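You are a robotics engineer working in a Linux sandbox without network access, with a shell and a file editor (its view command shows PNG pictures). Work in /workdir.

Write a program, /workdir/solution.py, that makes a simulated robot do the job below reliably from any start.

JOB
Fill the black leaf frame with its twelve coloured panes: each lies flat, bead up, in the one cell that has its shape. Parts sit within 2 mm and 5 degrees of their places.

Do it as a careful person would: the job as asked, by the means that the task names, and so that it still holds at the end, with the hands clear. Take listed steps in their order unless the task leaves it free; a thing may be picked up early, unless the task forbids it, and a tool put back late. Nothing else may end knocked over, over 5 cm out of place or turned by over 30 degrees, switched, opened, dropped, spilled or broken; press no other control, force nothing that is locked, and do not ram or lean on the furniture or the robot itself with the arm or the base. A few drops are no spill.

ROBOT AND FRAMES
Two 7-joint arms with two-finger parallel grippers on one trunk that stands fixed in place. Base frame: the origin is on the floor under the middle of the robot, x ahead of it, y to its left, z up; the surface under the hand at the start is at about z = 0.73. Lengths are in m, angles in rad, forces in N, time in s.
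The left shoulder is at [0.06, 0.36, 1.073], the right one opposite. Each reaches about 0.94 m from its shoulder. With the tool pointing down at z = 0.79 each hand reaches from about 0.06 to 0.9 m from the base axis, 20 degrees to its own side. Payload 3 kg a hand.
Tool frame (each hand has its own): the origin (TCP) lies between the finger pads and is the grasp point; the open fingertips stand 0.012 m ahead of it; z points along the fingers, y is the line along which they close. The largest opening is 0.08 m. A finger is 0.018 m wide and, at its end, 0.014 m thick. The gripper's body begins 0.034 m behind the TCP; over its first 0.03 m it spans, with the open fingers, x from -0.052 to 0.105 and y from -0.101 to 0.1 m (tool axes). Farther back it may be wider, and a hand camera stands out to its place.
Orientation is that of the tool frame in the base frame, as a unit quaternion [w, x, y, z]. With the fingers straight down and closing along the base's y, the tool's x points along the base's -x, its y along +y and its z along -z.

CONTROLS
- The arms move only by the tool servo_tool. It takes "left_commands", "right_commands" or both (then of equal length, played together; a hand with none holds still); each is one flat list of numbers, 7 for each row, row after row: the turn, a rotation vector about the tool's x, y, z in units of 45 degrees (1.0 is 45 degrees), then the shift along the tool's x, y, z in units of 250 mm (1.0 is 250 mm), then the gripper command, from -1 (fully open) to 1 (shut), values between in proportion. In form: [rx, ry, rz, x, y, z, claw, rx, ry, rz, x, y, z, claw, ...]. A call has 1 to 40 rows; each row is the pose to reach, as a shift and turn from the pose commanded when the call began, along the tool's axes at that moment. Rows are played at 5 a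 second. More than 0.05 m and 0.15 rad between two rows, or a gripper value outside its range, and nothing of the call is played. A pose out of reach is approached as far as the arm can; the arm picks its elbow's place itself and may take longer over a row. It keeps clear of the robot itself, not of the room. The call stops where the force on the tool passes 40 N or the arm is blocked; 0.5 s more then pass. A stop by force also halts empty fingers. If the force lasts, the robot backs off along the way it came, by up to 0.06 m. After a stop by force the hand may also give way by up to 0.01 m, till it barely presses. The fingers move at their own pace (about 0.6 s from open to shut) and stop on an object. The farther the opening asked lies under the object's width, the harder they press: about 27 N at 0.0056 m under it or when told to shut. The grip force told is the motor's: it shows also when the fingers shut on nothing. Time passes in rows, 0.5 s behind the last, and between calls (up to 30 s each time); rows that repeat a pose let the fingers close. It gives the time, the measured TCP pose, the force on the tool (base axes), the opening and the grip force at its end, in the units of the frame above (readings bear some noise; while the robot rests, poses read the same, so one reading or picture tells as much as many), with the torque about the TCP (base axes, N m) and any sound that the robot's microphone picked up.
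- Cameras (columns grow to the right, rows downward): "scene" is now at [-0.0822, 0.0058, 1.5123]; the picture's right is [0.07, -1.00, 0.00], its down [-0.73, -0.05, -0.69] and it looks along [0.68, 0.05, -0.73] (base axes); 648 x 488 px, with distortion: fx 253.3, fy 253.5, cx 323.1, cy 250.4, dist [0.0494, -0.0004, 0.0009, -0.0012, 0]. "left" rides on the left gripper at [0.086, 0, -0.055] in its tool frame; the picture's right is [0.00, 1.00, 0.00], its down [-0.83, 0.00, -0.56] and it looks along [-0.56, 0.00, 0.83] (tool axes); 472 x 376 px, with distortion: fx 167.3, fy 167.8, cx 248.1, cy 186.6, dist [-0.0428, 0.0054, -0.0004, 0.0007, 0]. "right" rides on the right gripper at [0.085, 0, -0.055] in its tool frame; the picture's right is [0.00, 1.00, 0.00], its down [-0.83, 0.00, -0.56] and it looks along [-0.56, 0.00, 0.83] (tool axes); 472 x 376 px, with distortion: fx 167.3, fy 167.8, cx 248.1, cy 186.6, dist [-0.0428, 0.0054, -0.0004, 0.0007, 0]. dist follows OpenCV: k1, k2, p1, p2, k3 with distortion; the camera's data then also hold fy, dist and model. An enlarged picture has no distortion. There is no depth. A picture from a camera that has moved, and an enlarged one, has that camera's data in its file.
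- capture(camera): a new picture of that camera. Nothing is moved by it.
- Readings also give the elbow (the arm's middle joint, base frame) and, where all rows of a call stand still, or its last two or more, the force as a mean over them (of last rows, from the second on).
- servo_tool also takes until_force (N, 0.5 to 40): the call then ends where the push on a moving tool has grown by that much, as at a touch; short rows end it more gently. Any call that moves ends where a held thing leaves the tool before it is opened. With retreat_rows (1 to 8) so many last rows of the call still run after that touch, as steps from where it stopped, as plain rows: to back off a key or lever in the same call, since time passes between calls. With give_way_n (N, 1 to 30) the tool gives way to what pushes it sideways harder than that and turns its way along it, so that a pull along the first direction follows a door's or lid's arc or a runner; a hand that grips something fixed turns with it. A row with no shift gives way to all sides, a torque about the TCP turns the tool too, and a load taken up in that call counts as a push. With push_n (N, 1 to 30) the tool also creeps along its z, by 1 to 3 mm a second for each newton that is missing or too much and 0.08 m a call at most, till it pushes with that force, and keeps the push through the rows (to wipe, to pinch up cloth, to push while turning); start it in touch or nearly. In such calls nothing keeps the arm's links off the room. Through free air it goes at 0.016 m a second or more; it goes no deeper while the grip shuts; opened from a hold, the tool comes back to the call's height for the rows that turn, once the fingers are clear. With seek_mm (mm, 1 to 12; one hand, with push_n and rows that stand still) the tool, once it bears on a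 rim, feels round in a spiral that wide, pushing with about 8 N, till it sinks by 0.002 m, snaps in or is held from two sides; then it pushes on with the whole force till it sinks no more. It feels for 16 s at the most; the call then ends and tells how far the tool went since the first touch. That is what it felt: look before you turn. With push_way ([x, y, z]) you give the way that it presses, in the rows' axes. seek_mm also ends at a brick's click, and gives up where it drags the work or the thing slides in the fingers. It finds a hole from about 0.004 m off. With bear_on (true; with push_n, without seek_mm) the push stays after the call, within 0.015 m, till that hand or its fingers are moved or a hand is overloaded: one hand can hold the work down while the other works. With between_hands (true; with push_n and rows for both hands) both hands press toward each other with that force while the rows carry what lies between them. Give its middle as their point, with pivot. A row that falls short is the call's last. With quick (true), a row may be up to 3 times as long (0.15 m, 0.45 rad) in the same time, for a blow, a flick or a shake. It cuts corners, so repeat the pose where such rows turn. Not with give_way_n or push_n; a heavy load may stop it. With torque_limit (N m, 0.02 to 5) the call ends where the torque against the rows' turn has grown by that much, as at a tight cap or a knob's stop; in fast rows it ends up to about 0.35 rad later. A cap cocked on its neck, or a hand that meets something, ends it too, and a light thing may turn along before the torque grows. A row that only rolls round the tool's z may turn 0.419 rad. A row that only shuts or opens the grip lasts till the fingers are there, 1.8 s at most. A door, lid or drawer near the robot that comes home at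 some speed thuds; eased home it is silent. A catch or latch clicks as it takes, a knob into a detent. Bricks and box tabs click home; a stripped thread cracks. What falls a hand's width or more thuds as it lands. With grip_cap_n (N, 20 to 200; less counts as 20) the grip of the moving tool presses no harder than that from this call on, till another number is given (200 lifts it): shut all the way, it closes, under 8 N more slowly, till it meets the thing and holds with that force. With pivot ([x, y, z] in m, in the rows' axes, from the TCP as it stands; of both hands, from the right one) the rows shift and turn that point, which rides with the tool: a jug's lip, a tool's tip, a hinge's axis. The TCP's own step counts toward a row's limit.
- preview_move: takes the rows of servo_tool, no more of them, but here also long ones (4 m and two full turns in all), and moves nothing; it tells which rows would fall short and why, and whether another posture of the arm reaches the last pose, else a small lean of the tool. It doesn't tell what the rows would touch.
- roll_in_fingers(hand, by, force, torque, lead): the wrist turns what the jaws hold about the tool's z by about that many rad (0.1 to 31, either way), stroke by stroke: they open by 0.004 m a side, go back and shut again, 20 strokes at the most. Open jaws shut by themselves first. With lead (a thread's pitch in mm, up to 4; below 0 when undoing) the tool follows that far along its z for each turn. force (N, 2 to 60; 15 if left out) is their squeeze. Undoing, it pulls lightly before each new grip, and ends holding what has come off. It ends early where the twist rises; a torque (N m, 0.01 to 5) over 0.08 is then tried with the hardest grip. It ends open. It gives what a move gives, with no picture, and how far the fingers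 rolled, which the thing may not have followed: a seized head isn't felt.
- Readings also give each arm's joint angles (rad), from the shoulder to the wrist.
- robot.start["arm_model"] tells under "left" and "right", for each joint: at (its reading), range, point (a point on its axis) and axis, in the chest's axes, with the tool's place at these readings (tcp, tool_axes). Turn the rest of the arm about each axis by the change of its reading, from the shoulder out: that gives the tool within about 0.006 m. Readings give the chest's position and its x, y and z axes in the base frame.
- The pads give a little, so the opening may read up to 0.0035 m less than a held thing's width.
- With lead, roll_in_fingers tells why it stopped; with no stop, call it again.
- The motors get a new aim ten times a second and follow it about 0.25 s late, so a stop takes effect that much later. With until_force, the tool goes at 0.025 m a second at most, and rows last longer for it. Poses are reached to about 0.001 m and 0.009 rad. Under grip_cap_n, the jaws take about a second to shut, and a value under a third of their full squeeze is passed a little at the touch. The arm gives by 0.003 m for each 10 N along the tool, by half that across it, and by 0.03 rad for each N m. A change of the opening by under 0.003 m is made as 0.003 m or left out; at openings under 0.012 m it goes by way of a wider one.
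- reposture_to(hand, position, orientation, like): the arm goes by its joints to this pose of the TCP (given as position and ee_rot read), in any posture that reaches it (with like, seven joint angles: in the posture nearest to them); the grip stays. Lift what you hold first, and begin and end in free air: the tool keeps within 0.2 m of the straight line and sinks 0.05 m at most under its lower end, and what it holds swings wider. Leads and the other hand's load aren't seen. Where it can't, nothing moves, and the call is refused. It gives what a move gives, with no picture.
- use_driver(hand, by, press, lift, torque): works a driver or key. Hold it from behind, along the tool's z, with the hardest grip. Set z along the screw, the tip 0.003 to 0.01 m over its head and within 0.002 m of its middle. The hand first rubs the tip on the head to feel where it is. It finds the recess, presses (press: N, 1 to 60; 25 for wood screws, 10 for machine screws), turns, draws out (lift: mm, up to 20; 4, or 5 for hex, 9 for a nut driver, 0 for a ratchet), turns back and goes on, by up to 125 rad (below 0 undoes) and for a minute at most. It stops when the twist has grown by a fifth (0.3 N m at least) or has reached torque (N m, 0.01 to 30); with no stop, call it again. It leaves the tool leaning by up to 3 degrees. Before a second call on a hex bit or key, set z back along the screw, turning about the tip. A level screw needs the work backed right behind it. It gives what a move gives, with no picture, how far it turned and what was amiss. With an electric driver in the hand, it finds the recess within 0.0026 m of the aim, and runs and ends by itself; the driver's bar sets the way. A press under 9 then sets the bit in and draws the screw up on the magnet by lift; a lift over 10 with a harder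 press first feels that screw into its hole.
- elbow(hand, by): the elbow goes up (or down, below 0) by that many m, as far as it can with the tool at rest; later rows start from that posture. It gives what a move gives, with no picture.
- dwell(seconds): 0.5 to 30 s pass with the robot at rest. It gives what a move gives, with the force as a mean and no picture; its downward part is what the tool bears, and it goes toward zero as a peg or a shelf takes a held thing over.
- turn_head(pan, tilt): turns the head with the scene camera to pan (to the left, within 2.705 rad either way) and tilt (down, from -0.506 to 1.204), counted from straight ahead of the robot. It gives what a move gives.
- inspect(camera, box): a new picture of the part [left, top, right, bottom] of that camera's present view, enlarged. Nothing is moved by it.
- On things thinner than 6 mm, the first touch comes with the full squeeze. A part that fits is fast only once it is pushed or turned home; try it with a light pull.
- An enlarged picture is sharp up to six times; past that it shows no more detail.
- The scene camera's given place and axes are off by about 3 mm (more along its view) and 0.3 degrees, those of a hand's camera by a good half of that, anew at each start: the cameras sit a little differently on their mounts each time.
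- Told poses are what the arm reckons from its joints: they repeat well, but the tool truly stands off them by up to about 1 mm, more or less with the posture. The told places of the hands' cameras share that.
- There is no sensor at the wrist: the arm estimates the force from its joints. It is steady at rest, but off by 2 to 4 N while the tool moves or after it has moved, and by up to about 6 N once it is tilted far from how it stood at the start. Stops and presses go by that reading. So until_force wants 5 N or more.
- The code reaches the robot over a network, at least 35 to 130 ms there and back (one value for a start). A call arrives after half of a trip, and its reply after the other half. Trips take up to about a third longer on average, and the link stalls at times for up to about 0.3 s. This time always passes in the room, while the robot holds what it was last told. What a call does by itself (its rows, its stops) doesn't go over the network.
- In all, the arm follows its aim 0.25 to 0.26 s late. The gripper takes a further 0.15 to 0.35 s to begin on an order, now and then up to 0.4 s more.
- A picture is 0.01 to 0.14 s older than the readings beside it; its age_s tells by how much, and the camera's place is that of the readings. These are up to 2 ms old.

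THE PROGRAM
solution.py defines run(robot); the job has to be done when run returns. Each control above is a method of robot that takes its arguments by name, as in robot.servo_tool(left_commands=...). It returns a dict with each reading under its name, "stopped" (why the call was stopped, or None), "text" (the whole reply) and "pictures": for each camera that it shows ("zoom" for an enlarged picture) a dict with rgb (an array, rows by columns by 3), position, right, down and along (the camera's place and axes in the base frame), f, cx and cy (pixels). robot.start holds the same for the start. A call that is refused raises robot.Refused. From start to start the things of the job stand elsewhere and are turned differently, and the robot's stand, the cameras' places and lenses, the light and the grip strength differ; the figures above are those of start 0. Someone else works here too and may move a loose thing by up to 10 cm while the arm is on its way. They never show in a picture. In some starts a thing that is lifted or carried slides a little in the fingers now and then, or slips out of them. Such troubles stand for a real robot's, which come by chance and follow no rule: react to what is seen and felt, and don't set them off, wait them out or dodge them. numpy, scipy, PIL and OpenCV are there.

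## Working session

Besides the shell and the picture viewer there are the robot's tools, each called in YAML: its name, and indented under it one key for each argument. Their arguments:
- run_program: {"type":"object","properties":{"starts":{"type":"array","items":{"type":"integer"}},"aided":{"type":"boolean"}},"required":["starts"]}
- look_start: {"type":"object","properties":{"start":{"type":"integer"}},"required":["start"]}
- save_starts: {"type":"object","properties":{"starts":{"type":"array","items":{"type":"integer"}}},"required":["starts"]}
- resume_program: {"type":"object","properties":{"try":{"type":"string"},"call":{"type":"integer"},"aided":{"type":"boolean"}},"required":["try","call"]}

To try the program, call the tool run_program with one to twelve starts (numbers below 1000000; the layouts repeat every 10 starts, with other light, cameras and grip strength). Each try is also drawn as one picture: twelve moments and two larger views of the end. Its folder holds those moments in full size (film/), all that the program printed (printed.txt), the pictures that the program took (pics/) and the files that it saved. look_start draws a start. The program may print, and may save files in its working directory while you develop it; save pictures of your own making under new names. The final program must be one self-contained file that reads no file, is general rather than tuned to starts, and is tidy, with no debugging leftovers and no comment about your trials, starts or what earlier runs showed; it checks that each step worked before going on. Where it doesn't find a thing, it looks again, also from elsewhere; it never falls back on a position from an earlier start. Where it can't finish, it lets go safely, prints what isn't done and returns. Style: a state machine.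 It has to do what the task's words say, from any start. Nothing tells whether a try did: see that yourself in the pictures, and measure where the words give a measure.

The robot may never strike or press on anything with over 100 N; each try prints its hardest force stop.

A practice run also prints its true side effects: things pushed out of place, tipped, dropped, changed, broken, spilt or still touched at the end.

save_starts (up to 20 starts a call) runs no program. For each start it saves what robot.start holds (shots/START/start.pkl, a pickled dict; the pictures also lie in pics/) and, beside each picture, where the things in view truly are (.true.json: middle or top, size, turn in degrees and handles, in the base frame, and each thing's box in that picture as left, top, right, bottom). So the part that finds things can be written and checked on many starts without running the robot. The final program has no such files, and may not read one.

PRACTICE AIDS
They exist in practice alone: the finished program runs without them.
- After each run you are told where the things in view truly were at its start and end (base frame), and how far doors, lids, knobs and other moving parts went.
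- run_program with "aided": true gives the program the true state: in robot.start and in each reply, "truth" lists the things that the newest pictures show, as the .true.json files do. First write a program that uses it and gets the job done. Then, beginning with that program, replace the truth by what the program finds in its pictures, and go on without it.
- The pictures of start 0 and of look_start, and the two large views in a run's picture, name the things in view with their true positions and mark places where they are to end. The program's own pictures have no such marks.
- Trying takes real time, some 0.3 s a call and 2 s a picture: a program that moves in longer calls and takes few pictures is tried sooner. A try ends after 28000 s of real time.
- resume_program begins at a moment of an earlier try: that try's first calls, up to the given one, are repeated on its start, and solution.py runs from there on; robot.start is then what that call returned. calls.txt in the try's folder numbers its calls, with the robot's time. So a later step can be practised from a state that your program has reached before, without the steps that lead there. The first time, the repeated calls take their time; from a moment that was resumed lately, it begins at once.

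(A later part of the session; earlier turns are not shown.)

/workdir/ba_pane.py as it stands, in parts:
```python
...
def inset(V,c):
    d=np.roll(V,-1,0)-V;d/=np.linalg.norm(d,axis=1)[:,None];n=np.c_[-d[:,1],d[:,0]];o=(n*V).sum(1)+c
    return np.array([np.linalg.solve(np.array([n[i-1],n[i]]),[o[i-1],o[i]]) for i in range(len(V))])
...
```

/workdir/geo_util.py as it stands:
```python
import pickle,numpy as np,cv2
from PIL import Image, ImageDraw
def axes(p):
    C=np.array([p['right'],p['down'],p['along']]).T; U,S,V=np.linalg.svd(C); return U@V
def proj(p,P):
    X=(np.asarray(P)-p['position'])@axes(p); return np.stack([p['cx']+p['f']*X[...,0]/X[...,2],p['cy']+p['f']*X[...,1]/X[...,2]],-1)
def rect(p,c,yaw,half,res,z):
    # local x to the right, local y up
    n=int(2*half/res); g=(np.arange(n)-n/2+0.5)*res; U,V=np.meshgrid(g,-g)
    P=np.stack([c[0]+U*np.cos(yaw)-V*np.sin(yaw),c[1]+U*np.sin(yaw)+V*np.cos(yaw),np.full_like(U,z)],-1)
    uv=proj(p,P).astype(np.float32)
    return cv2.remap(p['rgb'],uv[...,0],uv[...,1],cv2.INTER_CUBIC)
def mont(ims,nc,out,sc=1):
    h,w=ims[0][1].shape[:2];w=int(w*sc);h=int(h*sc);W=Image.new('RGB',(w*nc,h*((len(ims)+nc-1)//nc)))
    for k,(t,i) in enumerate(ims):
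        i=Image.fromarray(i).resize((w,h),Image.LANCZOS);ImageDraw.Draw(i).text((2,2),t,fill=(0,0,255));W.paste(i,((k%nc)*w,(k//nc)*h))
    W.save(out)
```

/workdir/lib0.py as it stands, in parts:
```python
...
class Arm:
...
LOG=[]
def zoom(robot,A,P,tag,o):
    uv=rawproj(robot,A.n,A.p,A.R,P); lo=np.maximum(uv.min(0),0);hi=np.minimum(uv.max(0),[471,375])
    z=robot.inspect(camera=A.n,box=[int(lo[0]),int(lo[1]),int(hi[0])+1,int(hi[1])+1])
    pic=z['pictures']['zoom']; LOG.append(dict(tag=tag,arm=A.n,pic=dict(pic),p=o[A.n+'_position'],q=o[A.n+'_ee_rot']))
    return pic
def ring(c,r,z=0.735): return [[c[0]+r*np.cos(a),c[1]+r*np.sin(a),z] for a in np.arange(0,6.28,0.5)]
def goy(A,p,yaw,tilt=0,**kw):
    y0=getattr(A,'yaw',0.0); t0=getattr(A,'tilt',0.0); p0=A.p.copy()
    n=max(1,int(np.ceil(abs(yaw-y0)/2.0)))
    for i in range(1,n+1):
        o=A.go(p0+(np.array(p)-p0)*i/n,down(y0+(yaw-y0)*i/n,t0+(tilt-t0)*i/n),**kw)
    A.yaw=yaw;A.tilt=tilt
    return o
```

View /workdir/m.png

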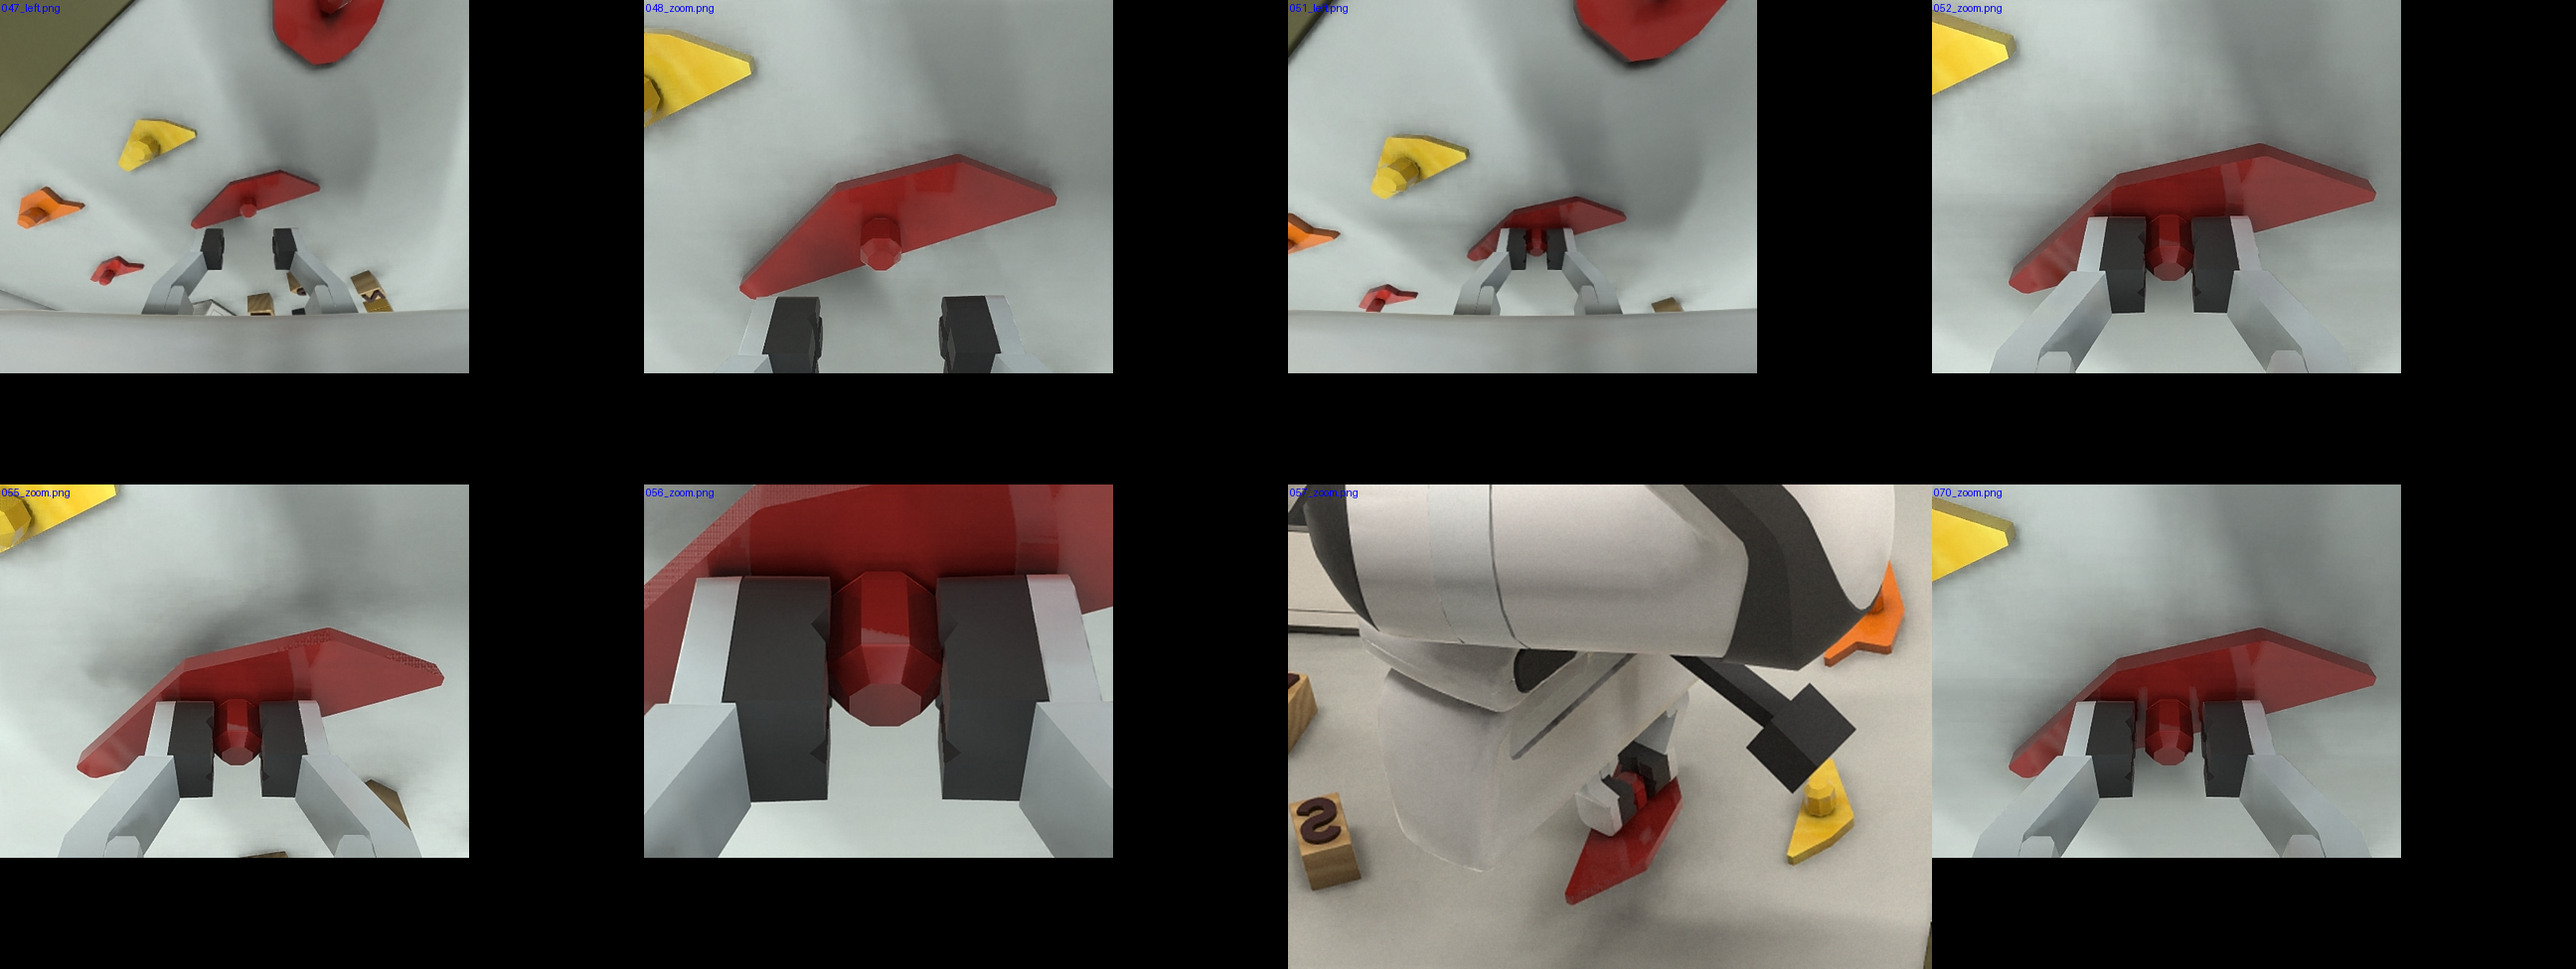

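```bash
cd /workdir; cat lib0.py > solution.py; cat >> solution.py <<'EOF'
def sproj(robot,P):
    c=robot.start['pictures']['scene'];X=(np.array(P)-c['position'])@np.array([c['right'],c['down'],c['along']]).T
    K=np.array([[c['f'],0,c['cx']],[0,c['fy'],c['cy']],[0,0,1]])
    return cv2.projectPoints(X,np.zeros(3),np.zeros(3),K,np.array(c['dist'],float))[0][:,0]
def run(robot):
    L=Arm(robot,'left');Rr=Arm(robot,'right')
    goy(L,[0.36,0.56,1.02],0);o=goy(Rr,[0.36,-0.52,1.02],0)
    for y0,y1 in((-0.45,0.12),(-0.02,0.55)):
        uv=sproj(robot,[[x,y,0.73] for x in(0.36,1.0) for y in(y0,y1)]);lo=uv.min(0);hi=uv.max(0)
        z=robot.inspect(camera='scene',box=[int(lo[0]),int(lo[1]),int(hi[0]),int(hi[1])]);LOG.append(dict(tag='scene',pic=dict(z['pictures']['zoom'])))
    if abs(robot.start['left_position'][0]-0.559)<0.0005:
        P=np.array([0.745,0.03,0.78]);yaw=-1.2
        def st(d,dy=0,pic=True):
            o=goy(L,P+np.array(d)/1000,yaw+dy,hold=1)
            if pic: zoom(robot,L,ring([0.72,0.03],0.06),'fine',o);LOG[-1]['cmd']=(L.p.copy(),L.R.copy())
        st([0,0,20],0,False);st([0,0,0])
        for k in (1,2,3,4,5,4,3,2,1,0): st([0.2*k,0,0])
        for k in (1,2,3,2,1,0): st([0,0,0],0.002*k)
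        for k in (0,1,2,3,4,0):
            st([0.2*k,0,3],0.002*k,False);st([0.2*k,0,0],0.002*k)
        for k in (-2,-4,-6): st([0,0,k])
        for k in (0,1,2,3):
            st([0,0.2*k,0],0.002*k+0.02,False);st([0,0.2*k,-6],0.002*k)
    pickle.dump(LOG,open('geo.pkl','wb'))
EOF
```

```text
(no output)
```

run_program:
  starts: [0,11,3,4,5,16,7,8,19]
  aided: true

```text
start 0: the program ran to its end; ended at 52 s after 75 calls; force stops 0; side effects: none; picture: runs/006_start0/film.png
truly, at the start (base frame, m): leaf pane middle [0.533, -0.236, 0.739], turned -11.0 degrees; leaf pane middle [0.715, 0.188, 0.739], turned -173.0 degrees; leaf pane middle [0.701, -0.254, 0.739], turned 141.0 degrees; leaf pane middle [0.872, 0.282, 0.739], turned 135.0 degrees; leaf pane middle [0.841, -0.162, 0.739], turned -102.0 degrees; leaf pane middle [0.682, 0.254, 0.739], turned 85.0 degrees; leaf pane middle [0.695, -0.175, 0.739], turned 38.0 degrees; leaf pane middle [0.845, 0.191, 0.739], turned 32.0 degrees; leaf pane middle [0.528, 0.147, 0.739], turned 112.0 degrees; leaf pane middle [0.484, -0.074, 0.739], turned -82.0 degrees; leaf pane middle [0.599, 0.175, 0.739], turned 68.0 degrees; leaf pane middle [0.795, -0.256, 0.74], turned 71.0 degrees; leaf frame middle [0.71, 0.009, 0.736], turned -90.0 degrees; large silicone mat middle [0.71, 0.01, 0.731], turned -90.0 degrees; letter s block middle [0.675, 0.385, 0.742], turned -65.0 degrees; letter n block middle [0.61, 0.445, 0.742], turned -165.0 degrees
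truly, at the end (base frame, m): leaf pane middle [0.533, -0.236, 0.739], turned -11.0 degrees; leaf pane middle [0.715, 0.188, 0.739], turned -173.0 degrees; leaf pane middle [0.701, -0.254, 0.739], turned 141.0 degrees; leaf pane middle [0.872, 0.282, 0.739], turned 135.0 degrees; leaf pane middle [0.841, -0.162, 0.739], turned -102.0 degrees; leaf pane middle [0.682, 0.254, 0.739], turned 85.0 degrees; leaf pane middle [0.695, -0.175, 0.739], turned 38.0 degrees; leaf pane middle [0.845, 0.191, 0.739], turned 32.0 degrees; leaf pane middle [0.528, 0.147, 0.739], turned 112.0 degrees; leaf pane middle [0.484, -0.074, 0.739], turned -82.0 degrees; leaf pane middle [0.599, 0.175, 0.739], turned 68.0 degrees; leaf pane middle [0.795, -0.256, 0.74], turned 71.0 degrees; leaf frame middle [0.71, 0.009, 0.736], turned -90.0 degrees; large silicone mat middle [0.71, 0.01, 0.731], turned -90.0 degrees; letter s block middle [0.675, 0.385, 0.742], turned -65.0 degrees; letter a block middle [0.75, 0.43, 0.742], turned 80.0 degrees
[]
left t 32.3 go [0.7452 0.03   0.783 ] err [-0.6 -0.1  0. ] rot [0.0028 0.0005 0.0015] None [-0.7, 0.5, -1.5] 0.0801 []
left t 33.2 go [0.7452 0.03   0.78  ] err [-0.7 -0.2  0.5] rot [0.0028 0.0005 0.0015] None [-0.4, 1.2, -1.0] 0.0801 []
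left t 34.2 go [0.7454 0.03   0.783 ] err [-0.5 -0.2 -0.5] rot [ 0.0028  0.0005 -0.0005] None [0.2, 0.9, -1.5] 0.0801 []
left t 35.1 go [0.7454 0.03   0.78  ] err [-0.3 -0.5  0.2] rot [ 0.0028  0.0005 -0.0005] None [0.4, 1.1, -1.6] 0.0801 []
left t 36.1 go [0.7456 0.03   0.783 ] err [-0.5 -0.3  0.2] rot [ 0.0017 -0.0011 -0.0025] None [1.0, 1.3, -1.2] 0.0801 []
left t 37.1 go [0.7456 0.03   0.78  ] err [-0.5 -0.2 -0.3] rot [ 0.0028  0.0005 -0.0025] None [1.0, 1.8, -1.2] 0.0801 []
left t 38.1 go [0.7458 0.03   0.783 ] err [-0.8 -0.3 -0.1] rot [ 0.0028  0.0005 -0.0045] None [0.5, 1.6, -2.0] 0.0801 []
left t 39.0 go [0.7458 0.03   0.78  ] err [ 0.1 -0.4 -0.5] rot [ 0.0028  0.0005 -0.0045] None [0.5, 0.8, -0.7] 0.0801 []
left t 40.0 go [0.745 0.03  0.783] err [-0.1 -0.6  0.2] rot [0.0028 0.0005 0.0035] None [0.0, 1.1, -1.1] 0.0801 []
left t 41.0 go [0.745 0.03  0.78 ] err [-0.3 -0.6  0. ] rot [0.0028 0.0005 0.0035] None [0.1, 0.9, -0.8] 0.0801 []
left t 42.0 go [0.745 0.03  0.778] err [-0.4 -0.6  0.1] rot [0.0028 0.0005 0.0035] None [0.7, 1.2, -0.2] 0.0801 []
left t 43.0 go [0.745 0.03  0.776] err [-0.1 -0.5  0. ] rot [0.0028 0.0005 0.0035] None [0.5, 1.4, 0.1] 0.0801 []
left t 44.0 go [0.745 0.03  0.774] err [-0.2 -0.5  0.1] rot [ 0.0017 -0.0011  0.0035] None [0.8, 1.1, 0.3] 0.0801 []
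left t 44.9 go [0.745 0.03  0.78 ] err [-0.5 -0.5 -0.1] rot [0.0028 0.0005 0.0034] None [0.1, 1.2, -0.7] 0.0801 []
left t 45.9 go [0.745 0.03  0.774] err [-0.2 -0.7 -0.1] rot [0.0011 0.0017 0.0018] None [-0.4, -0.1, -0.7] 0.0801 []
left t 46.9 go [0.745  0.0302 0.78  ] err [-0.4  0.1  0. ] rot [ 0.0011  0.0017 -0.0013] None [-0.5, 0.1, -0.4] 0.0801 []
left t 47.8 go [0.745  0.0302 0.774 ] err [0.2 0.  0.1] rot [ 0.0017 -0.0011 -0.0002] None [-0.2, 0.9, -0.9] 0.0801 []
left t 48.8 go [0.745  0.0304 0.78  ] err [-0.3 -0.5  0. ] rot [ 0.0011  0.0017 -0.0033] None [0.0, 0.3, 0.1] 0.0801 []
left t 49.8 go [0.745  0.0304 0.774 ] err [ 0.  -0.6 -0.3] rot [ 0.0017 -0.0011 -0.0005] None [-0.4, 0.2, 0.2] 0.0801 []
left t 50.8 go [0.745  0.0306 0.78  ] err [-0.5 -0.4  0. ] rot [ 0.0011  0.0017 -0.0053] None [-0.2, 0.1, -0.1] 0.0801 []
left t 51.7 go [0.745  0.0306 0.774 ] err [-0.2 -0.7 -0.2] rot [ 0.0017 -0.0011 -0.0042] None [-0.3, 1.0, 0.4] 0.0801 []

start 11: the program ran to its end; ended at 7 s after 4 calls; force stops 0; side effects: none; picture: runs/006_start11/film.png
truly, at the start (base frame, m): leaf pane middle [0.491, -0.153, 0.739], turned 5.0 degrees; leaf pane middle [0.667, 0.217, 0.739], turned -163.0 degrees; leaf pane middle [0.702, -0.253, 0.739], turned 144.0 degrees; leaf pane middle [0.91, 0.139, 0.739], turned 147.0 degrees; leaf pane middle [0.821, -0.159, 0.739], turned -87.0 degrees; leaf pane middle [0.698, 0.28, 0.739], turned 96.0 degrees; leaf pane middle [0.69, -0.174, 0.739], turned 39.0 degrees; leaf pane middle [0.822, 0.199, 0.739], turned 43.0 degrees; leaf pane middle [0.568, 0.255, 0.739], turned 103.0 degrees; leaf pane middle [0.586, -0.174, 0.739], turned -96.0 degrees; leaf pane middle [0.556, 0.172, 0.739], turned 73.0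 degrees; leaf pane middle [0.855, -0.244, 0.74], turned 73.0 degrees; leaf frame middle [0.71, 0.009, 0.736], turned -90.0 degrees; letter s block middle [0.675, 0.385, 0.742], turned -65.0 degrees; large silicone mat middle [0.71, 0.01, 0.731], turned -90.0 degrees; letter n block middle [0.61, 0.445, 0.742], turned -165.0 degrees
truly, at the end (base frame, m): leaf pane middle [0.491, -0.153, 0.739], turned 5.0 degrees; leaf pane middle [0.667, 0.217, 0.739], turned -163.0 degrees; leaf pane middle [0.702, -0.253, 0.739], turned 144.0 degrees; leaf pane middle [0.91, 0.139, 0.739], turned 147.0 degrees; leaf pane middle [0.821, -0.159, 0.739], turned -87.0 degrees; leaf pane middle [0.698, 0.28, 0.739], turned 96.0 degrees; leaf pane middle [0.69, -0.174, 0.739], turned 39.0 degrees; leaf pane middle [0.822, 0.199, 0.739], turned 43.0 degrees; leaf pane middle [0.568, 0.255, 0.739], turned 103.0 degrees; leaf pane middle [0.586, -0.174, 0.739], turned -96.0 degrees; leaf pane middle [0.556, 0.172, 0.739], turned 73.0 degrees; leaf pane middle [0.855, -0.244, 0.74], turned 73.0 degrees; brass lock middle [0.6, 0.535, 0.741], turned -75.0 degrees; letter n block middle [0.61, 0.445, 0.742], turned -165.0 degrees; iron chase middle [0.69, 0.61, 0.742], turned -90.0 degrees
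left t 3.6 go [0.36 0.56 1.02] err [ 0.4  0.3 -0.1] rot [-0.002  0.     0.   ] None [0.4, -0.1, -0.4] 0.0799 []
right t 6.5 go [ 0.36 -0.52  1.02] err [-0.3 -0.1  0.1] rot [0.002 0.    0.   ] None [0.4, 0.8, -0.7] 0.0799 []

start 3: the program ran to its end; ended at 7 s after 4 calls; force stops 0; side effects: none; picture: runs/006_start3/film.png
truly, at the start (base frame, m): leaf pane middle [0.498, -0.204, 0.739], turned 7.0 degrees; leaf pane middle [0.674, 0.261, 0.739], turned -139.0 degrees; leaf pane middle [0.652, -0.204, 0.739], turned 144.0 degrees; leaf pane middle [0.902, 0.277, 0.739], turned 160.0 degrees; leaf pane middle [0.774, -0.136, 0.739], turned -95.0 degrees; leaf pane middle [0.63, 0.339, 0.739], turned 104.0 degrees; leaf pane middle [0.645, -0.126, 0.739], turned 38.0 degrees; leaf pane middle [0.896, 0.125, 0.739], turned 22.0 degrees; leaf pane middle [0.508, 0.334, 0.739], turned 117.0 degrees; leaf pane middle [0.467, 0.006, 0.739], turned -127.0 degrees; leaf pane middle [0.487, 0.209, 0.739], turned 80.0 degrees; leaf pane middle [0.75, -0.23, 0.74], turned 91.0 degrees; leaf frame middle [0.66, 0.058, 0.736], turned -90.0 degrees; large silicone mat middle [0.66, 0.06, 0.731], turned -90.0 degrees; letter s block middle [0.625, 0.435, 0.742], turned -65.0 degrees; letter n block middle [0.56, 0.495, 0.742], turned -165.0 degrees
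truly, at the end (base frame, m): leaf pane middle [0.498, -0.204, 0.739], turned 7.0 degrees; leaf pane middle [0.674, 0.261, 0.739], turned -139.0 degrees; leaf pane middle [0.652, -0.204, 0.739], turned 144.0 degrees; leaf pane middle [0.902, 0.277, 0.739], turned 160.0 degrees; leaf pane middle [0.774, -0.136, 0.739], turned -95.0 degrees; leaf pane middle [0.63, 0.339, 0.739], turned 104.0 degrees; leaf pane middle [0.645, -0.126, 0.739], turned 38.0 degrees; leaf pane middle [0.896, 0.125, 0.739], turned 22.0 degrees; leaf pane middle [0.508, 0.334, 0.739], turned 117.0 degrees; leaf pane middle [0.467, 0.006, 0.739], turned -127.0 degrees; leaf pane middle [0.487, 0.209, 0.739], turned 80.0 degrees; leaf pane middle [0.75, -0.23, 0.74], turned 91.0 degrees; brass lock middle [0.55, 0.585, 0.741], turned -75.0 degrees; letter n block middle [0.56, 0.495, 0.742], turned -165.0 degrees; letter s block middle [0.625, 0.435, 0.742], turned -65.0 degrees; iron chase middle [0.64, 0.66, 0.742], turned -90.0 degrees
left t 3.8 go [0.36 0.56 1.02] err [-0.4 -0.3 -0.1] rot [0.    0.002 0.   ] None [0.7, -1.6, 1.2] 0.08 []
right t 6.8 go [ 0.36 -0.52  1.02] err [ 0.1  0.2 -0.2] rot [ 0.    -0.002  0.   ] None [0.7, 0.5, 0.4] 0.08 []

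start 4: the program ran to its end; ended at 7 s after 4 calls; force stops 0; side effects: none; picture: runs/006_start4/film.png
truly, at the start (base frame, m): leaf pane middle [0.545, -0.195, 0.739], turned -17.0 degrees; leaf pane middle [0.686, 0.238, 0.739], turned -169.0 degrees; leaf pane middle [0.652, -0.203, 0.739], turned 144.0 degrees; leaf pane middle [0.887, 0.238, 0.739], turned 122.0 degrees; leaf pane middle [0.878, -0.043, 0.739], turned -93.0 degrees; leaf pane middle [0.629, 0.309, 0.739], turned 81.0 degrees; leaf pane middle [0.645, -0.125, 0.739], turned 38.0 degrees; leaf pane middle [0.777, 0.278, 0.739], turned 49.0 degrees; leaf pane middle [0.517, 0.289, 0.739], turned 113.0 degrees; leaf pane middle [0.434, -0.056, 0.739], turned -76.0 degrees; leaf pane middle [0.474, 0.193, 0.739], turned 54.0 degrees; leaf pane middle [0.756, -0.174, 0.74], turned 120.0 degrees; letter s block middle [0.625, 0.435, 0.742], turned -65.0 degrees; letter n block middle [0.56, 0.495, 0.742], turned -165.0 degrees; letter a block middle [0.7, 0.48, 0.742], turned 80.0 degrees; leaf frame middle [0.66, 0.059, 0.736], turned -90.0 degrees
truly, at the end (base frame, m): leaf pane middle [0.545, -0.195, 0.739], turned -17.0 degrees; leaf pane middle [0.686, 0.238, 0.739], turned -169.0 degrees; leaf pane middle [0.652, -0.203, 0.739], turned 144.0 degrees; leaf pane middle [0.887, 0.238, 0.739], turned 122.0 degrees; leaf pane middle [0.878, -0.043, 0.739], turned -93.0 degrees; leaf pane middle [0.629, 0.309, 0.739], turned 81.0 degrees; leaf pane middle [0.645, -0.125, 0.739], turned 38.0 degrees; leaf pane middle [0.777, 0.278, 0.739], turned 49.0 degrees; leaf pane middle [0.517, 0.289, 0.739], turned 113.0 degrees; leaf pane middle [0.434, -0.056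, 0.739], turned -76.0 degrees; leaf pane middle [0.474, 0.193, 0.739], turned 54.0 degrees; leaf pane middle [0.756, -0.174, 0.74], turned 120.0 degrees; brass lock middle [0.55, 0.585, 0.741], turned -75.0 degrees; letter n block middle [0.56, 0.495, 0.742], turned -165.0 degrees; letter s block middle [0.625, 0.435, 0.742], turned -65.0 degrees; iron chase middle [0.64, 0.66, 0.742], turned -90.0 degrees
left t 3.2 go [0.36 0.56 1.02] err [ 0.4 -0.1 -0.4] rot [0. 0. 0.] None [1.5, -0.4, 1.3] 0.0799 []
right t 6.9 go [ 0.36 -0.52  1.02] err [-0.5  0.1  0.4] rot [0.    0.    0.002] None [2.2, -0.2, 0.0] 0.0799 []

start 5: the program ran to its end; ended at 7 s after 4 calls; force stops 0; side effects: none; picture: runs/006_start5/film.png
truly, at the start (base frame, m): leaf pane middle [0.452, -0.172, 0.739], turned -10.0 degrees; leaf pane middle [0.654, 0.228, 0.739], turned -156.0 degrees; leaf pane middle [0.652, -0.204, 0.739], turned 144.0 degrees; leaf pane middle [0.897, 0.254, 0.739], turned 164.0 degrees; leaf pane middle [0.825, -0.112, 0.739], turned -80.0 degrees; leaf pane middle [0.655, 0.322, 0.739], turned 113.0 degrees; leaf pane middle [0.645, -0.126, 0.739], turned 38.0 degrees; leaf pane middle [0.786, 0.281, 0.739], turned 40.0 degrees; leaf pane middle [0.548, 0.328, 0.739], turned 66.0 degrees; leaf pane middle [0.538, -0.119, 0.739], turned -102.0 degrees; leaf pane middle [0.525, 0.228, 0.739], turned 77.0 degrees; leaf pane middle [0.801, -0.185, 0.74], turned 92.0 degrees; letter s block middle [0.625, 0.435, 0.742], turned -65.0 degrees; letter a block middle [0.7, 0.48, 0.742], turned 80.0 degrees; letter n block middle [0.56, 0.495, 0.742], turned -165.0 degrees; leaf frame middle [0.66, 0.058, 0.736], turned -90.0 degrees
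truly, at the end (base frame, m): leaf pane middle [0.452, -0.172, 0.739], turned -10.0 degrees; leaf pane middle [0.654, 0.228, 0.739], turned -156.0 degrees; leaf pane middle [0.652, -0.204, 0.739], turned 144.0 degrees; leaf pane middle [0.897, 0.254, 0.739], turned 164.0 degrees; leaf pane middle [0.825, -0.112, 0.739], turned -80.0 degrees; leaf pane middle [0.655, 0.322, 0.739], turned 113.0 degrees; leaf pane middle [0.645, -0.126, 0.739], turned 38.0 degrees; leaf pane middle [0.786, 0.281, 0.739], turned 40.0 degrees; leaf pane middle [0.548, 0.328, 0.739], turned 66.0 degrees; leaf pane middle [0.538, -0.119, 0.739], turned -102.0 degrees; leaf pane middle [0.525, 0.228, 0.739], turned 77.0 degrees; leaf pane middle [0.801, -0.185, 0.74], turned 92.0 degrees; brass lock middle [0.55, 0.585, 0.741], turned -75.0 degrees; letter n block middle [0.56, 0.495, 0.742], turned -165.0 degrees; letter s block middle [0.625, 0.435, 0.742], turned -65.0 degrees; iron chase middle [0.64, 0.66, 0.742], turned -90.0 degrees
left t 3.4 go [0.36 0.56 1.02] err [0.7 0.5 0.3] rot [ 0.     0.    -0.002] None [-1.0, 0.1, 1.2] 0.0799 []
right t 6.6 go [ 0.36 -0.52  1.02] err [-0.8  0.1  0.3] rot [0.002 0.    0.   ] None [-0.2, 2.0, 1.2] 0.0799 []

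start 16: the program ran to its end; ended at 7 s after 4 calls; force stops 0; side effects: none; picture: runs/006_start16/film.png
truly, at the start (base frame, m): leaf pane middle [0.588, -0.239, 0.739], turned 0.0 degrees; leaf pane middle [0.659, 0.23, 0.739], turned -145.0 degrees; leaf pane middle [0.702, -0.253, 0.739], turned 144.0 degrees; leaf pane middle [0.808, 0.285, 0.739], turned 151.0 degrees; leaf pane middle [0.85, -0.161, 0.739], turned -94.0 degrees; leaf pane middle [0.692, 0.309, 0.739], turned 91.0 degrees; leaf pane middle [0.709, -0.174, 0.739], turned 37.0 degrees; leaf pane middle [0.863, 0.191, 0.739], turned 30.0 degrees; leaf pane middle [0.544, 0.24, 0.739], turned 109.0 degrees; leaf pane middle [0.537, -0.122, 0.739], turned -87.0 degrees; leaf pane middle [0.473, 0.069, 0.739], turned 104.0 degrees; leaf pane middle [0.884, -0.235, 0.74], turned 108.0 degrees; leaf frame middle [0.71, 0.009, 0.736], turned -90.0 degrees; large silicone mat middle [0.71, 0.01, 0.731], turned -90.0 degrees; letter s block middle [0.675, 0.385, 0.742], turned -65.0 degrees; letter n block middle [0.61, 0.445, 0.742], turned -165.0 degrees
truly, at the end (base frame, m): leaf pane middle [0.588, -0.239, 0.739], turned 0.0 degrees; leaf pane middle [0.659, 0.23, 0.739], turned -145.0 degrees; leaf pane middle [0.702, -0.253, 0.739], turned 144.0 degrees; leaf pane middle [0.808, 0.285, 0.739], turned 151.0 degrees; leaf pane middle [0.85, -0.161, 0.739], turned -94.0 degrees; leaf pane middle [0.692, 0.309, 0.739], turned 91.0 degrees; leaf pane middle [0.709, -0.174, 0.739], turned 37.0 degrees; leaf pane middle [0.863, 0.191, 0.739], turned 30.0 degrees; leaf pane middle [0.544, 0.24, 0.739], turned 109.0 degrees; leaf pane middle [0.537, -0.122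, 0.739], turned -87.0 degrees; leaf pane middle [0.473, 0.069, 0.739], turned 104.0 degrees; leaf pane middle [0.884, -0.235, 0.74], turned 108.0 degrees; brass lock middle [0.6, 0.535, 0.741], turned -75.0 degrees; letter n block middle [0.61, 0.445, 0.742], turned -165.0 degrees; iron chase middle [0.69, 0.61, 0.742], turned -90.0 degrees
left t 3.8 go [0.36 0.56 1.02] err [0.9 0.8 0.6] rot [-0.002  0.     0.002] None [-1.9, -1.1, 0.1] 0.0802 []
right t 6.8 go [ 0.36 -0.52  1.02] err [-0.2  0.   0. ] rot [0. 0. 0.] None [0.5, -0.5, -1.7] 0.0802 []

start 7: the program ran to its end; ended at 6 s after 4 calls; force stops 0; side effects: none; picture: runs/006_start7/film.png
truly, at the start (base frame, m): leaf pane middle [0.558, -0.264, 0.739], turned -3.0 degrees; leaf pane middle [0.701, 0.185, 0.739], turned -160.0 degrees; leaf pane middle [0.727, -0.258, 0.739], turned 144.0 degrees; leaf pane middle [0.876, 0.303, 0.739], turned 108.0 degrees; leaf pane middle [0.829, -0.157, 0.739], turned -98.0 degrees; leaf pane middle [0.696, 0.29, 0.739], turned 79.0 degrees; leaf pane middle [0.687, -0.174, 0.739], turned 39.0 degrees; leaf pane middle [0.822, 0.196, 0.739], turned 31.0 degrees; leaf pane middle [0.522, 0.19, 0.739], turned 123.0 degrees; leaf pane middle [0.505, -0.089, 0.739], turned -123.0 degrees; leaf pane middle [0.502, 0.087, 0.739], turned 49.0 degrees; leaf pane middle [0.922, -0.219, 0.74], turned 102.0 degrees; letter s block middle [0.675, 0.385, 0.742], turned -65.0 degrees; letter n block middle [0.61, 0.445, 0.742], turned -165.0 degrees; letter a block middle [0.75, 0.43, 0.742], turned 80.0 degrees; leaf frame middle [0.71, 0.009, 0.736], turned -90.0 degrees
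truly, at the end (base frame, m): leaf pane middle [0.558, -0.264, 0.739], turned -3.0 degrees; leaf pane middle [0.701, 0.185, 0.739], turned -160.0 degrees; leaf pane middle [0.727, -0.258, 0.739], turned 144.0 degrees; leaf pane middle [0.876, 0.303, 0.739], turned 108.0 degrees; leaf pane middle [0.829, -0.157, 0.739], turned -98.0 degrees; leaf pane middle [0.696, 0.29, 0.739], turned 79.0 degrees; leaf pane middle [0.687, -0.174, 0.739], turned 39.0 degrees; leaf pane middle [0.822, 0.196, 0.739], turned 31.0 degrees; leaf pane middle [0.522, 0.19, 0.739], turned 123.0 degrees; leaf pane middle [0.505, -0.089, 0.739], turned -123.0 degrees; leaf pane middle [0.502, 0.087, 0.739], turned 49.0 degrees; leaf pane middle [0.922, -0.219, 0.74], turned 102.0 degrees; brass lock middle [0.6, 0.535, 0.741], turned -75.0 degrees; letter n block middle [0.61, 0.445, 0.742], turned -165.0 degrees; iron chase middle [0.69, 0.61, 0.742], turned -90.0 degrees
left t 3.6 go [0.36 0.56 1.02] err [ 0.  -0.6 -0.5] rot [-0.002 -0.002  0.   ] None [0.7, -2.0, 1.1] 0.08 []
right t 6.2 go [ 0.36 -0.52  1.02] err [-0.1  0.2  0.3] rot [0. 0. 0.] None [3.2, -0.7, 0.2] 0.08 []

start 8: the program ran to its end; ended at 7 s after 4 calls; force stops 0; side effects: none; picture: runs/006_start8/film.png
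truly, at the start (base frame, m): leaf pane middle [0.494, -0.155, 0.739], turned 4.0 degrees; leaf pane middle [0.736, 0.18, 0.739], turned -172.0 degrees; leaf pane middle [0.702, -0.253, 0.739], turned 144.0 degrees; leaf pane middle [0.821, 0.279, 0.739], turned 154.0 degrees; leaf pane middle [0.866, -0.154, 0.739], turned -87.0 degrees; leaf pane middle [0.692, 0.258, 0.739], turned 97.0 degrees; leaf pane middle [0.695, -0.175, 0.739], turned 38.0 degrees; leaf pane middle [0.83, 0.194, 0.739], turned 35.0 degrees; leaf pane middle [0.514, 0.254, 0.739], turned 79.0 degrees; leaf pane middle [0.519, -0.029, 0.739], turned -129.0 degrees; leaf pane middle [0.489, 0.112, 0.739], turned 47.0 degrees; leaf pane middle [0.921, -0.227, 0.74], turned 111.0 degrees; letter s block middle [0.675, 0.385, 0.742], turned -65.0 degrees; letter n block middle [0.61, 0.445, 0.742], turned -165.0 degrees; letter a block middle [0.75, 0.43, 0.742], turned 80.0 degrees; brass lock middle [0.6, 0.535, 0.741], turned -75.0 degrees
truly, at the end (base frame, m): leaf pane middle [0.494, -0.155, 0.739], turned 4.0 degrees; leaf pane middle [0.736, 0.18, 0.739], turned -172.0 degrees; leaf pane middle [0.702, -0.253, 0.739], turned 144.0 degrees; leaf pane middle [0.821, 0.279, 0.739], turned 154.0 degrees; leaf pane middle [0.866, -0.154, 0.739], turned -87.0 degrees; leaf pane middle [0.692, 0.258, 0.739], turned 97.0 degrees; leaf pane middle [0.695, -0.175, 0.739], turned 38.0 degrees; leaf pane middle [0.83, 0.194, 0.739], turned 35.0 degrees; leaf pane middle [0.514, 0.254, 0.739], turned 79.0 degrees; leaf pane middle [0.519, -0.029, 0.739], turned -129.0 degrees; leaf pane middle [0.489, 0.112, 0.739], turned 47.0 degrees; leaf pane middle [0.921, -0.227, 0.74], turned 111.0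 degrees; brass lock middle [0.6, 0.535, 0.741], turned -75.0 degrees; letter n block middle [0.61, 0.445, 0.742], turned -165.0 degrees; iron chase middle [0.69, 0.61, 0.742], turned -90.0 degrees
left t 3.4 go [0.36 0.56 1.02] err [ 0.4  0.2 -0.2] rot [0.    0.    0.002] None [-0.6, 0.7, 0.2] 0.08 []
right t 6.5 go [ 0.36 -0.52  1.02] err [-0.6 -0.3  0.1] rot [ 0.    -0.002  0.   ] None [0.7, 1.3, -1.3] 0.08 []

start 19: the program ran to its end; ended at 7 s after 4 calls; force stops 0; side effects: none; picture: runs/006_start19/film.png
truly, at the start (base frame, m): leaf pane middle [0.514, -0.142, 0.739], turned 30.0 degrees; leaf pane middle [0.698, 0.209, 0.739], turned -151.0 degrees; leaf pane middle [0.702, -0.253, 0.739], turned 144.0 degrees; leaf pane middle [0.913, 0.184, 0.739], turned 132.0 degrees; leaf pane middle [0.891, -0.161, 0.739], turned -78.0 degrees; leaf pane middle [0.711, 0.279, 0.739], turned 87.0 degrees; leaf pane middle [0.694, -0.173, 0.739], turned 37.0 degrees; leaf pane middle [0.826, 0.222, 0.739], turned 33.0 degrees; leaf pane middle [0.531, 0.259, 0.739], turned 124.0 degrees; leaf pane middle [0.603, -0.188, 0.739], turned -85.0 degrees; leaf pane middle [0.506, 0.092, 0.739], turned 58.0 degrees; leaf pane middle [0.836, -0.27, 0.74], turned 86.0 degrees; leaf frame middle [0.71, 0.009, 0.736], turned -90.0 degrees; large silicone mat middle [0.71, 0.01, 0.731], turned -90.0 degrees; letter s block middle [0.675, 0.385, 0.742], turned -65.0 degrees; letter n block middle [0.61, 0.445, 0.742], turned -165.0 degrees
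truly, at the end (base frame, m): leaf pane middle [0.514, -0.142, 0.739], turned 30.0 degrees; leaf pane middle [0.698, 0.209, 0.739], turned -151.0 degrees; leaf pane middle [0.702, -0.253, 0.739], turned 144.0 degrees; leaf pane middle [0.913, 0.184, 0.739], turned 132.0 degrees; leaf pane middle [0.891, -0.161, 0.739], turned -78.0 degrees; leaf pane middle [0.711, 0.279, 0.739], turned 87.0 degrees; leaf pane middle [0.694, -0.173, 0.739], turned 37.0 degrees; leaf pane middle [0.826, 0.222, 0.739], turned 33.0 degrees; leaf pane middle [0.531, 0.259, 0.739], turned 124.0 degrees; leaf pane middle [0.603, -0.188, 0.739], turned -85.0 degrees; leaf pane middle [0.506, 0.092, 0.739], turned 58.0 degrees; leaf pane middle [0.836, -0.27, 0.74], turned 86.0 degrees; brass lock middle [0.6, 0.535, 0.741], turned -75.0 degrees; letter n block middle [0.61, 0.445, 0.742], turned -165.0 degrees; iron chase middle [0.69, 0.61, 0.742], turned -90.0 degrees
left t 4.2 go [0.36 0.56 1.02] err [-0.3 -0.2  0.5] rot [0. 0. 0.] None [1.1, -2.1, -0.9] 0.08 []
right t 7.0 go [ 0.36 -0.52  1.02] err [-0.1 -0.5  0.2] rot [0.    0.    0.002] None [0.3, 0.0, 1.1] 0.08 []
```

```bash
cd /workdir; ls . runs
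python3 - <<'EOF'
import pickle,numpy as np
cells,xx=pickle.load(open('cells0.pkl','rb'))
# regularity: gaps between parallel neighbouring edges
E=[(k,j,c[j],c[(j+1)%len(c)]) for k,c in enumerate(cells) for j in range(len(c))]
for k,j,a,b in E:
    d=(b-a)/np.linalg.norm(b-a);n=np.array([d[1],-d[0]]);m=(a+b)/2
    for k2,j2,a2,b2 in E:
        d2=(b2-a2)/np.linalg.norm(b2-a2)
        if k2>k and d@d2<-0.99 and 0<(a2-m)@n<7 and min((a2-m)@d,(b2-m)@d)<0<max((a2-m)@d,(b2-m)@d):
            print((k,j,k2,j2),round(-(m-a2)@np.array([-d2[1],d2[0]]),2),round(np.degrees(np.cross(np.r_[d,0],np.r_[d2,0])[2]),2),end=' | ')
EOF
```

```text
.:
ba_bead.py
ba_frame.py
ba_pane.py
ba_pane2.py
beads0.pkl
cells0.pkl
geo_util.py
lib0.py
m.png
m2.png
mont.py
panes0.pkl
pics
runs
shots
solution.py
start0

runs:
002_start0
003_start2
004_start2
005_start0
006_start0
006_start11
006_start16
006_start19
006_start3
006_start4
006_start5
006_start7
006_start8
(0, 0, 10, 7) 3.91 -0.02 | (0, 5, 1, 1) 3.93 -0.01 | (1, 0, 10, 8) 3.91 0.29 | (1, 4, 2, 1) 3.9 -0.04 | (2, 0, 10, 9) 3.9 -0.62 | (2, 4, 3, 1) 3.93 -0.02 | (3, 0, 10, 10) 3.92 -0.35 | (3, 5, 4, 1) 3.92 -0.02 | (4, 0, 10, 11) 3.9 -0.55 | (4, 5, 5, 1) 3.96 -0.03 | (5, 0, 10, 12) 3.92 0.11 | (5, 4, 6, 1) 3.92 0.01 | (6, 0, 10, 0) 3.9 0.4 | (6, 4, 7, 1) 3.94 -0.01 | (7, 0, 10, 1) 3.9 0.18 | (7, 5, 8, 1) 3.91 -0.07 | (8, 0, 10, 2) 3.92 -0.03 | (8, 5, 9, 1) 3.92 -0.04 | (9, 0, 10, 3) 3.92 -0.09 | (10, 5, 11, 4) 3.89 -0.02 | 
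```

```bash
cd /workdir; python3 - <<'EOF'
import pickle,numpy as np
from ba_pane import inset
cells,xx=pickle.load(open('cells0.pkl','rb'))
sk=[inset(c,-1.96) for c in cells]
nodes=[];idx=[]
for k,s in enumerate(sk):
    row=[]
    for v in s:
        m=[i for i,n in enumerate(nodes) if np.linalg.norm(np.mean(n,0)-v)<2.2]
        if m: nodes[m[0]].append(v);row.append(m[0])
        else: nodes.append([v]);row.append(len(nodes)-1)
    idx.append(row)
N=np.array([np.mean(n,0) for n in nodes])
ring=N[idx[10]]
A=np.c_[2*ring,np.ones(len(ring))];s=np.linalg.lstsq(A,(ring**2).sum(1),rcond=None)[0];c=s[:2];print('centre',c,np.sqrt(s[2]+c@c))
for i,n in enumerate(nodes):
    v=N[i]-c;print(i,len(n),(N[i]-c).round(2),'r %.2f a %.2f'%(np.hypot(*v),np.degrees(np.arctan2(v[0],v[1]))),'spread %.2f'%np.ptp(n,axis=0).max())
print(idx)
pickle.dump((N-c,idx,c),open('skel0.pkl','wb'))
EOF
```

```text
centre [ -1.2909692  -27.55708159] 27.07424994846943
0 3 [26.68 -4.68] r 27.08 a 99.95 spread 0.02
1 2 [ 14.38 -22.94] r 27.07 a 147.92 spread 0.01
2 1 [ 28.74 -45.85] r 54.12 a 147.92 spread 0.00
3 1 [ 67.1 -43.5] r 79.97 a 122.96 spread 0.00
4 1 [ 70.97 -27.8 ] r 76.22 a 111.39 spread 0.00
5 2 [ 93.8  -16.38] r 95.22 a 99.91 spread 0.08
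6 3 [26.14  7.  ] r 27.06 a 75.01 spread 0.11
7 1 [77.78  6.99] r 78.09 a 84.86 spread 0.00
8 2 [64.77 17.49] r 67.09 a 74.89 spread 0.06
9 3 [20.39 17.74] r 27.03 a 48.97 spread 0.07
10 1 [92.91 44.41] r 102.98 a 64.45 spread 0.00
11 2 [94.48 82.56] r 125.47 a 48.85 spread 0.12
12 3 [11.43 24.57] r 27.10 a 24.94 spread 0.13
13 1 [64.89 76.73] r 100.49 a 40.22 spread 0.00
14 1 [55.25 89.86] r 105.49 a 31.59 spread 0.00
15 2 [31.02 66.89] r 73.73 a 24.88 spread 0.13
16 3 [-0.51 27.1 ] r 27.10 a -1.08 spread 0.14
17 1 [ 36.85 116.15] r 121.85 a 17.60 spread 0.00
18 1 [ 16.62 114.85] r 116.05 a 8.23 spread 0.00
19 2 [ -2.87 144.96] r 144.98 a -1.13 spread 0.08
20 3 [-11.94  24.31] r 27.08 a -26.17 spread 0.04
21 1 [-33.06 114.25] r 118.94 a -16.14 spread 0.00
22 2 [-37.2   75.81] r 84.44 a -26.13 spread 0.02
23 3 [-20.79  17.32] r 27.06 a -50.20 spread 0.05
24 1 [-55.98  77.83] r 95.87 a -35.73 spread 0.00
25 2 [-89.65  74.97] r 116.86 a -50.10 spread 0.08
26 3 [-26.27   6.43] r 27.05 a -76.25 spread 0.08
27 1 [-80.54  47.47] r 93.49 a -59.48 spread 0.00
28 1 [-91.49  35.42] r 98.11 a -68.84 spread 0.00
29 2 [-69.28  17.1 ] r 71.36 a -76.14 spread 0.05
30 3 [-26.25  -6.65] r 27.08 a -104.21 spread 0.06
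31 1 [-72.31   7.58] r 72.70 a -84.02 spread 0.00
32 1 [-69.08  -4.88] r 69.25 a -94.04 spread 0.00
33 2 [-83.88 -21.13] r 86.50 a -104.14 spread 0.07
34 2 [-14.25 -23.04] r 27.09 a -148.27 spread 0.12
35 1 [-59.33 -39.  ] r 71.00 a -123.32 spread 0.00
36 1 [-30.89 -49.63] r 58.45 a -148.11 spread 0.00
37 2 [ -8.72 -25.62] r 27.06 a -161.20 spread 0.05
38 2 [  8.86 -25.6 ] r 27.09 a 160.92 spread 0.03
39 1 [ -5.89 -55.71] r 56.02 a -173.96 spread 0.00
40 1 [  4.68 -86.36] r 86.48 a 176.90 spread 0.00
41 1 [ 23.75 -82.14] r 85.50 a 163.87 spread 0.00
42 1 [ 12.79 -54.73] r 56.20 a 166.85 spread 0.00
[[0, 1, 2, 3, 4, 5], [6, 0, 5, 7, 8], [9, 6, 8, 10, 11], [12, 9, 11, 13, 14, 15], [16, 12, 15, 17, 18, 19], [20, 16, 19, 21, 22], [23, 20, 22, 24, 25], [26, 23, 25, 27, 28, 29], [30, 26, 29, 31, 32, 33], [34, 30, 33, 35, 36], [20, 23, 26, 30, 34, 37, 38, 1, 0, 6, 9, 12, 16], [39, 40, 41, 42, 38, 37]]
```

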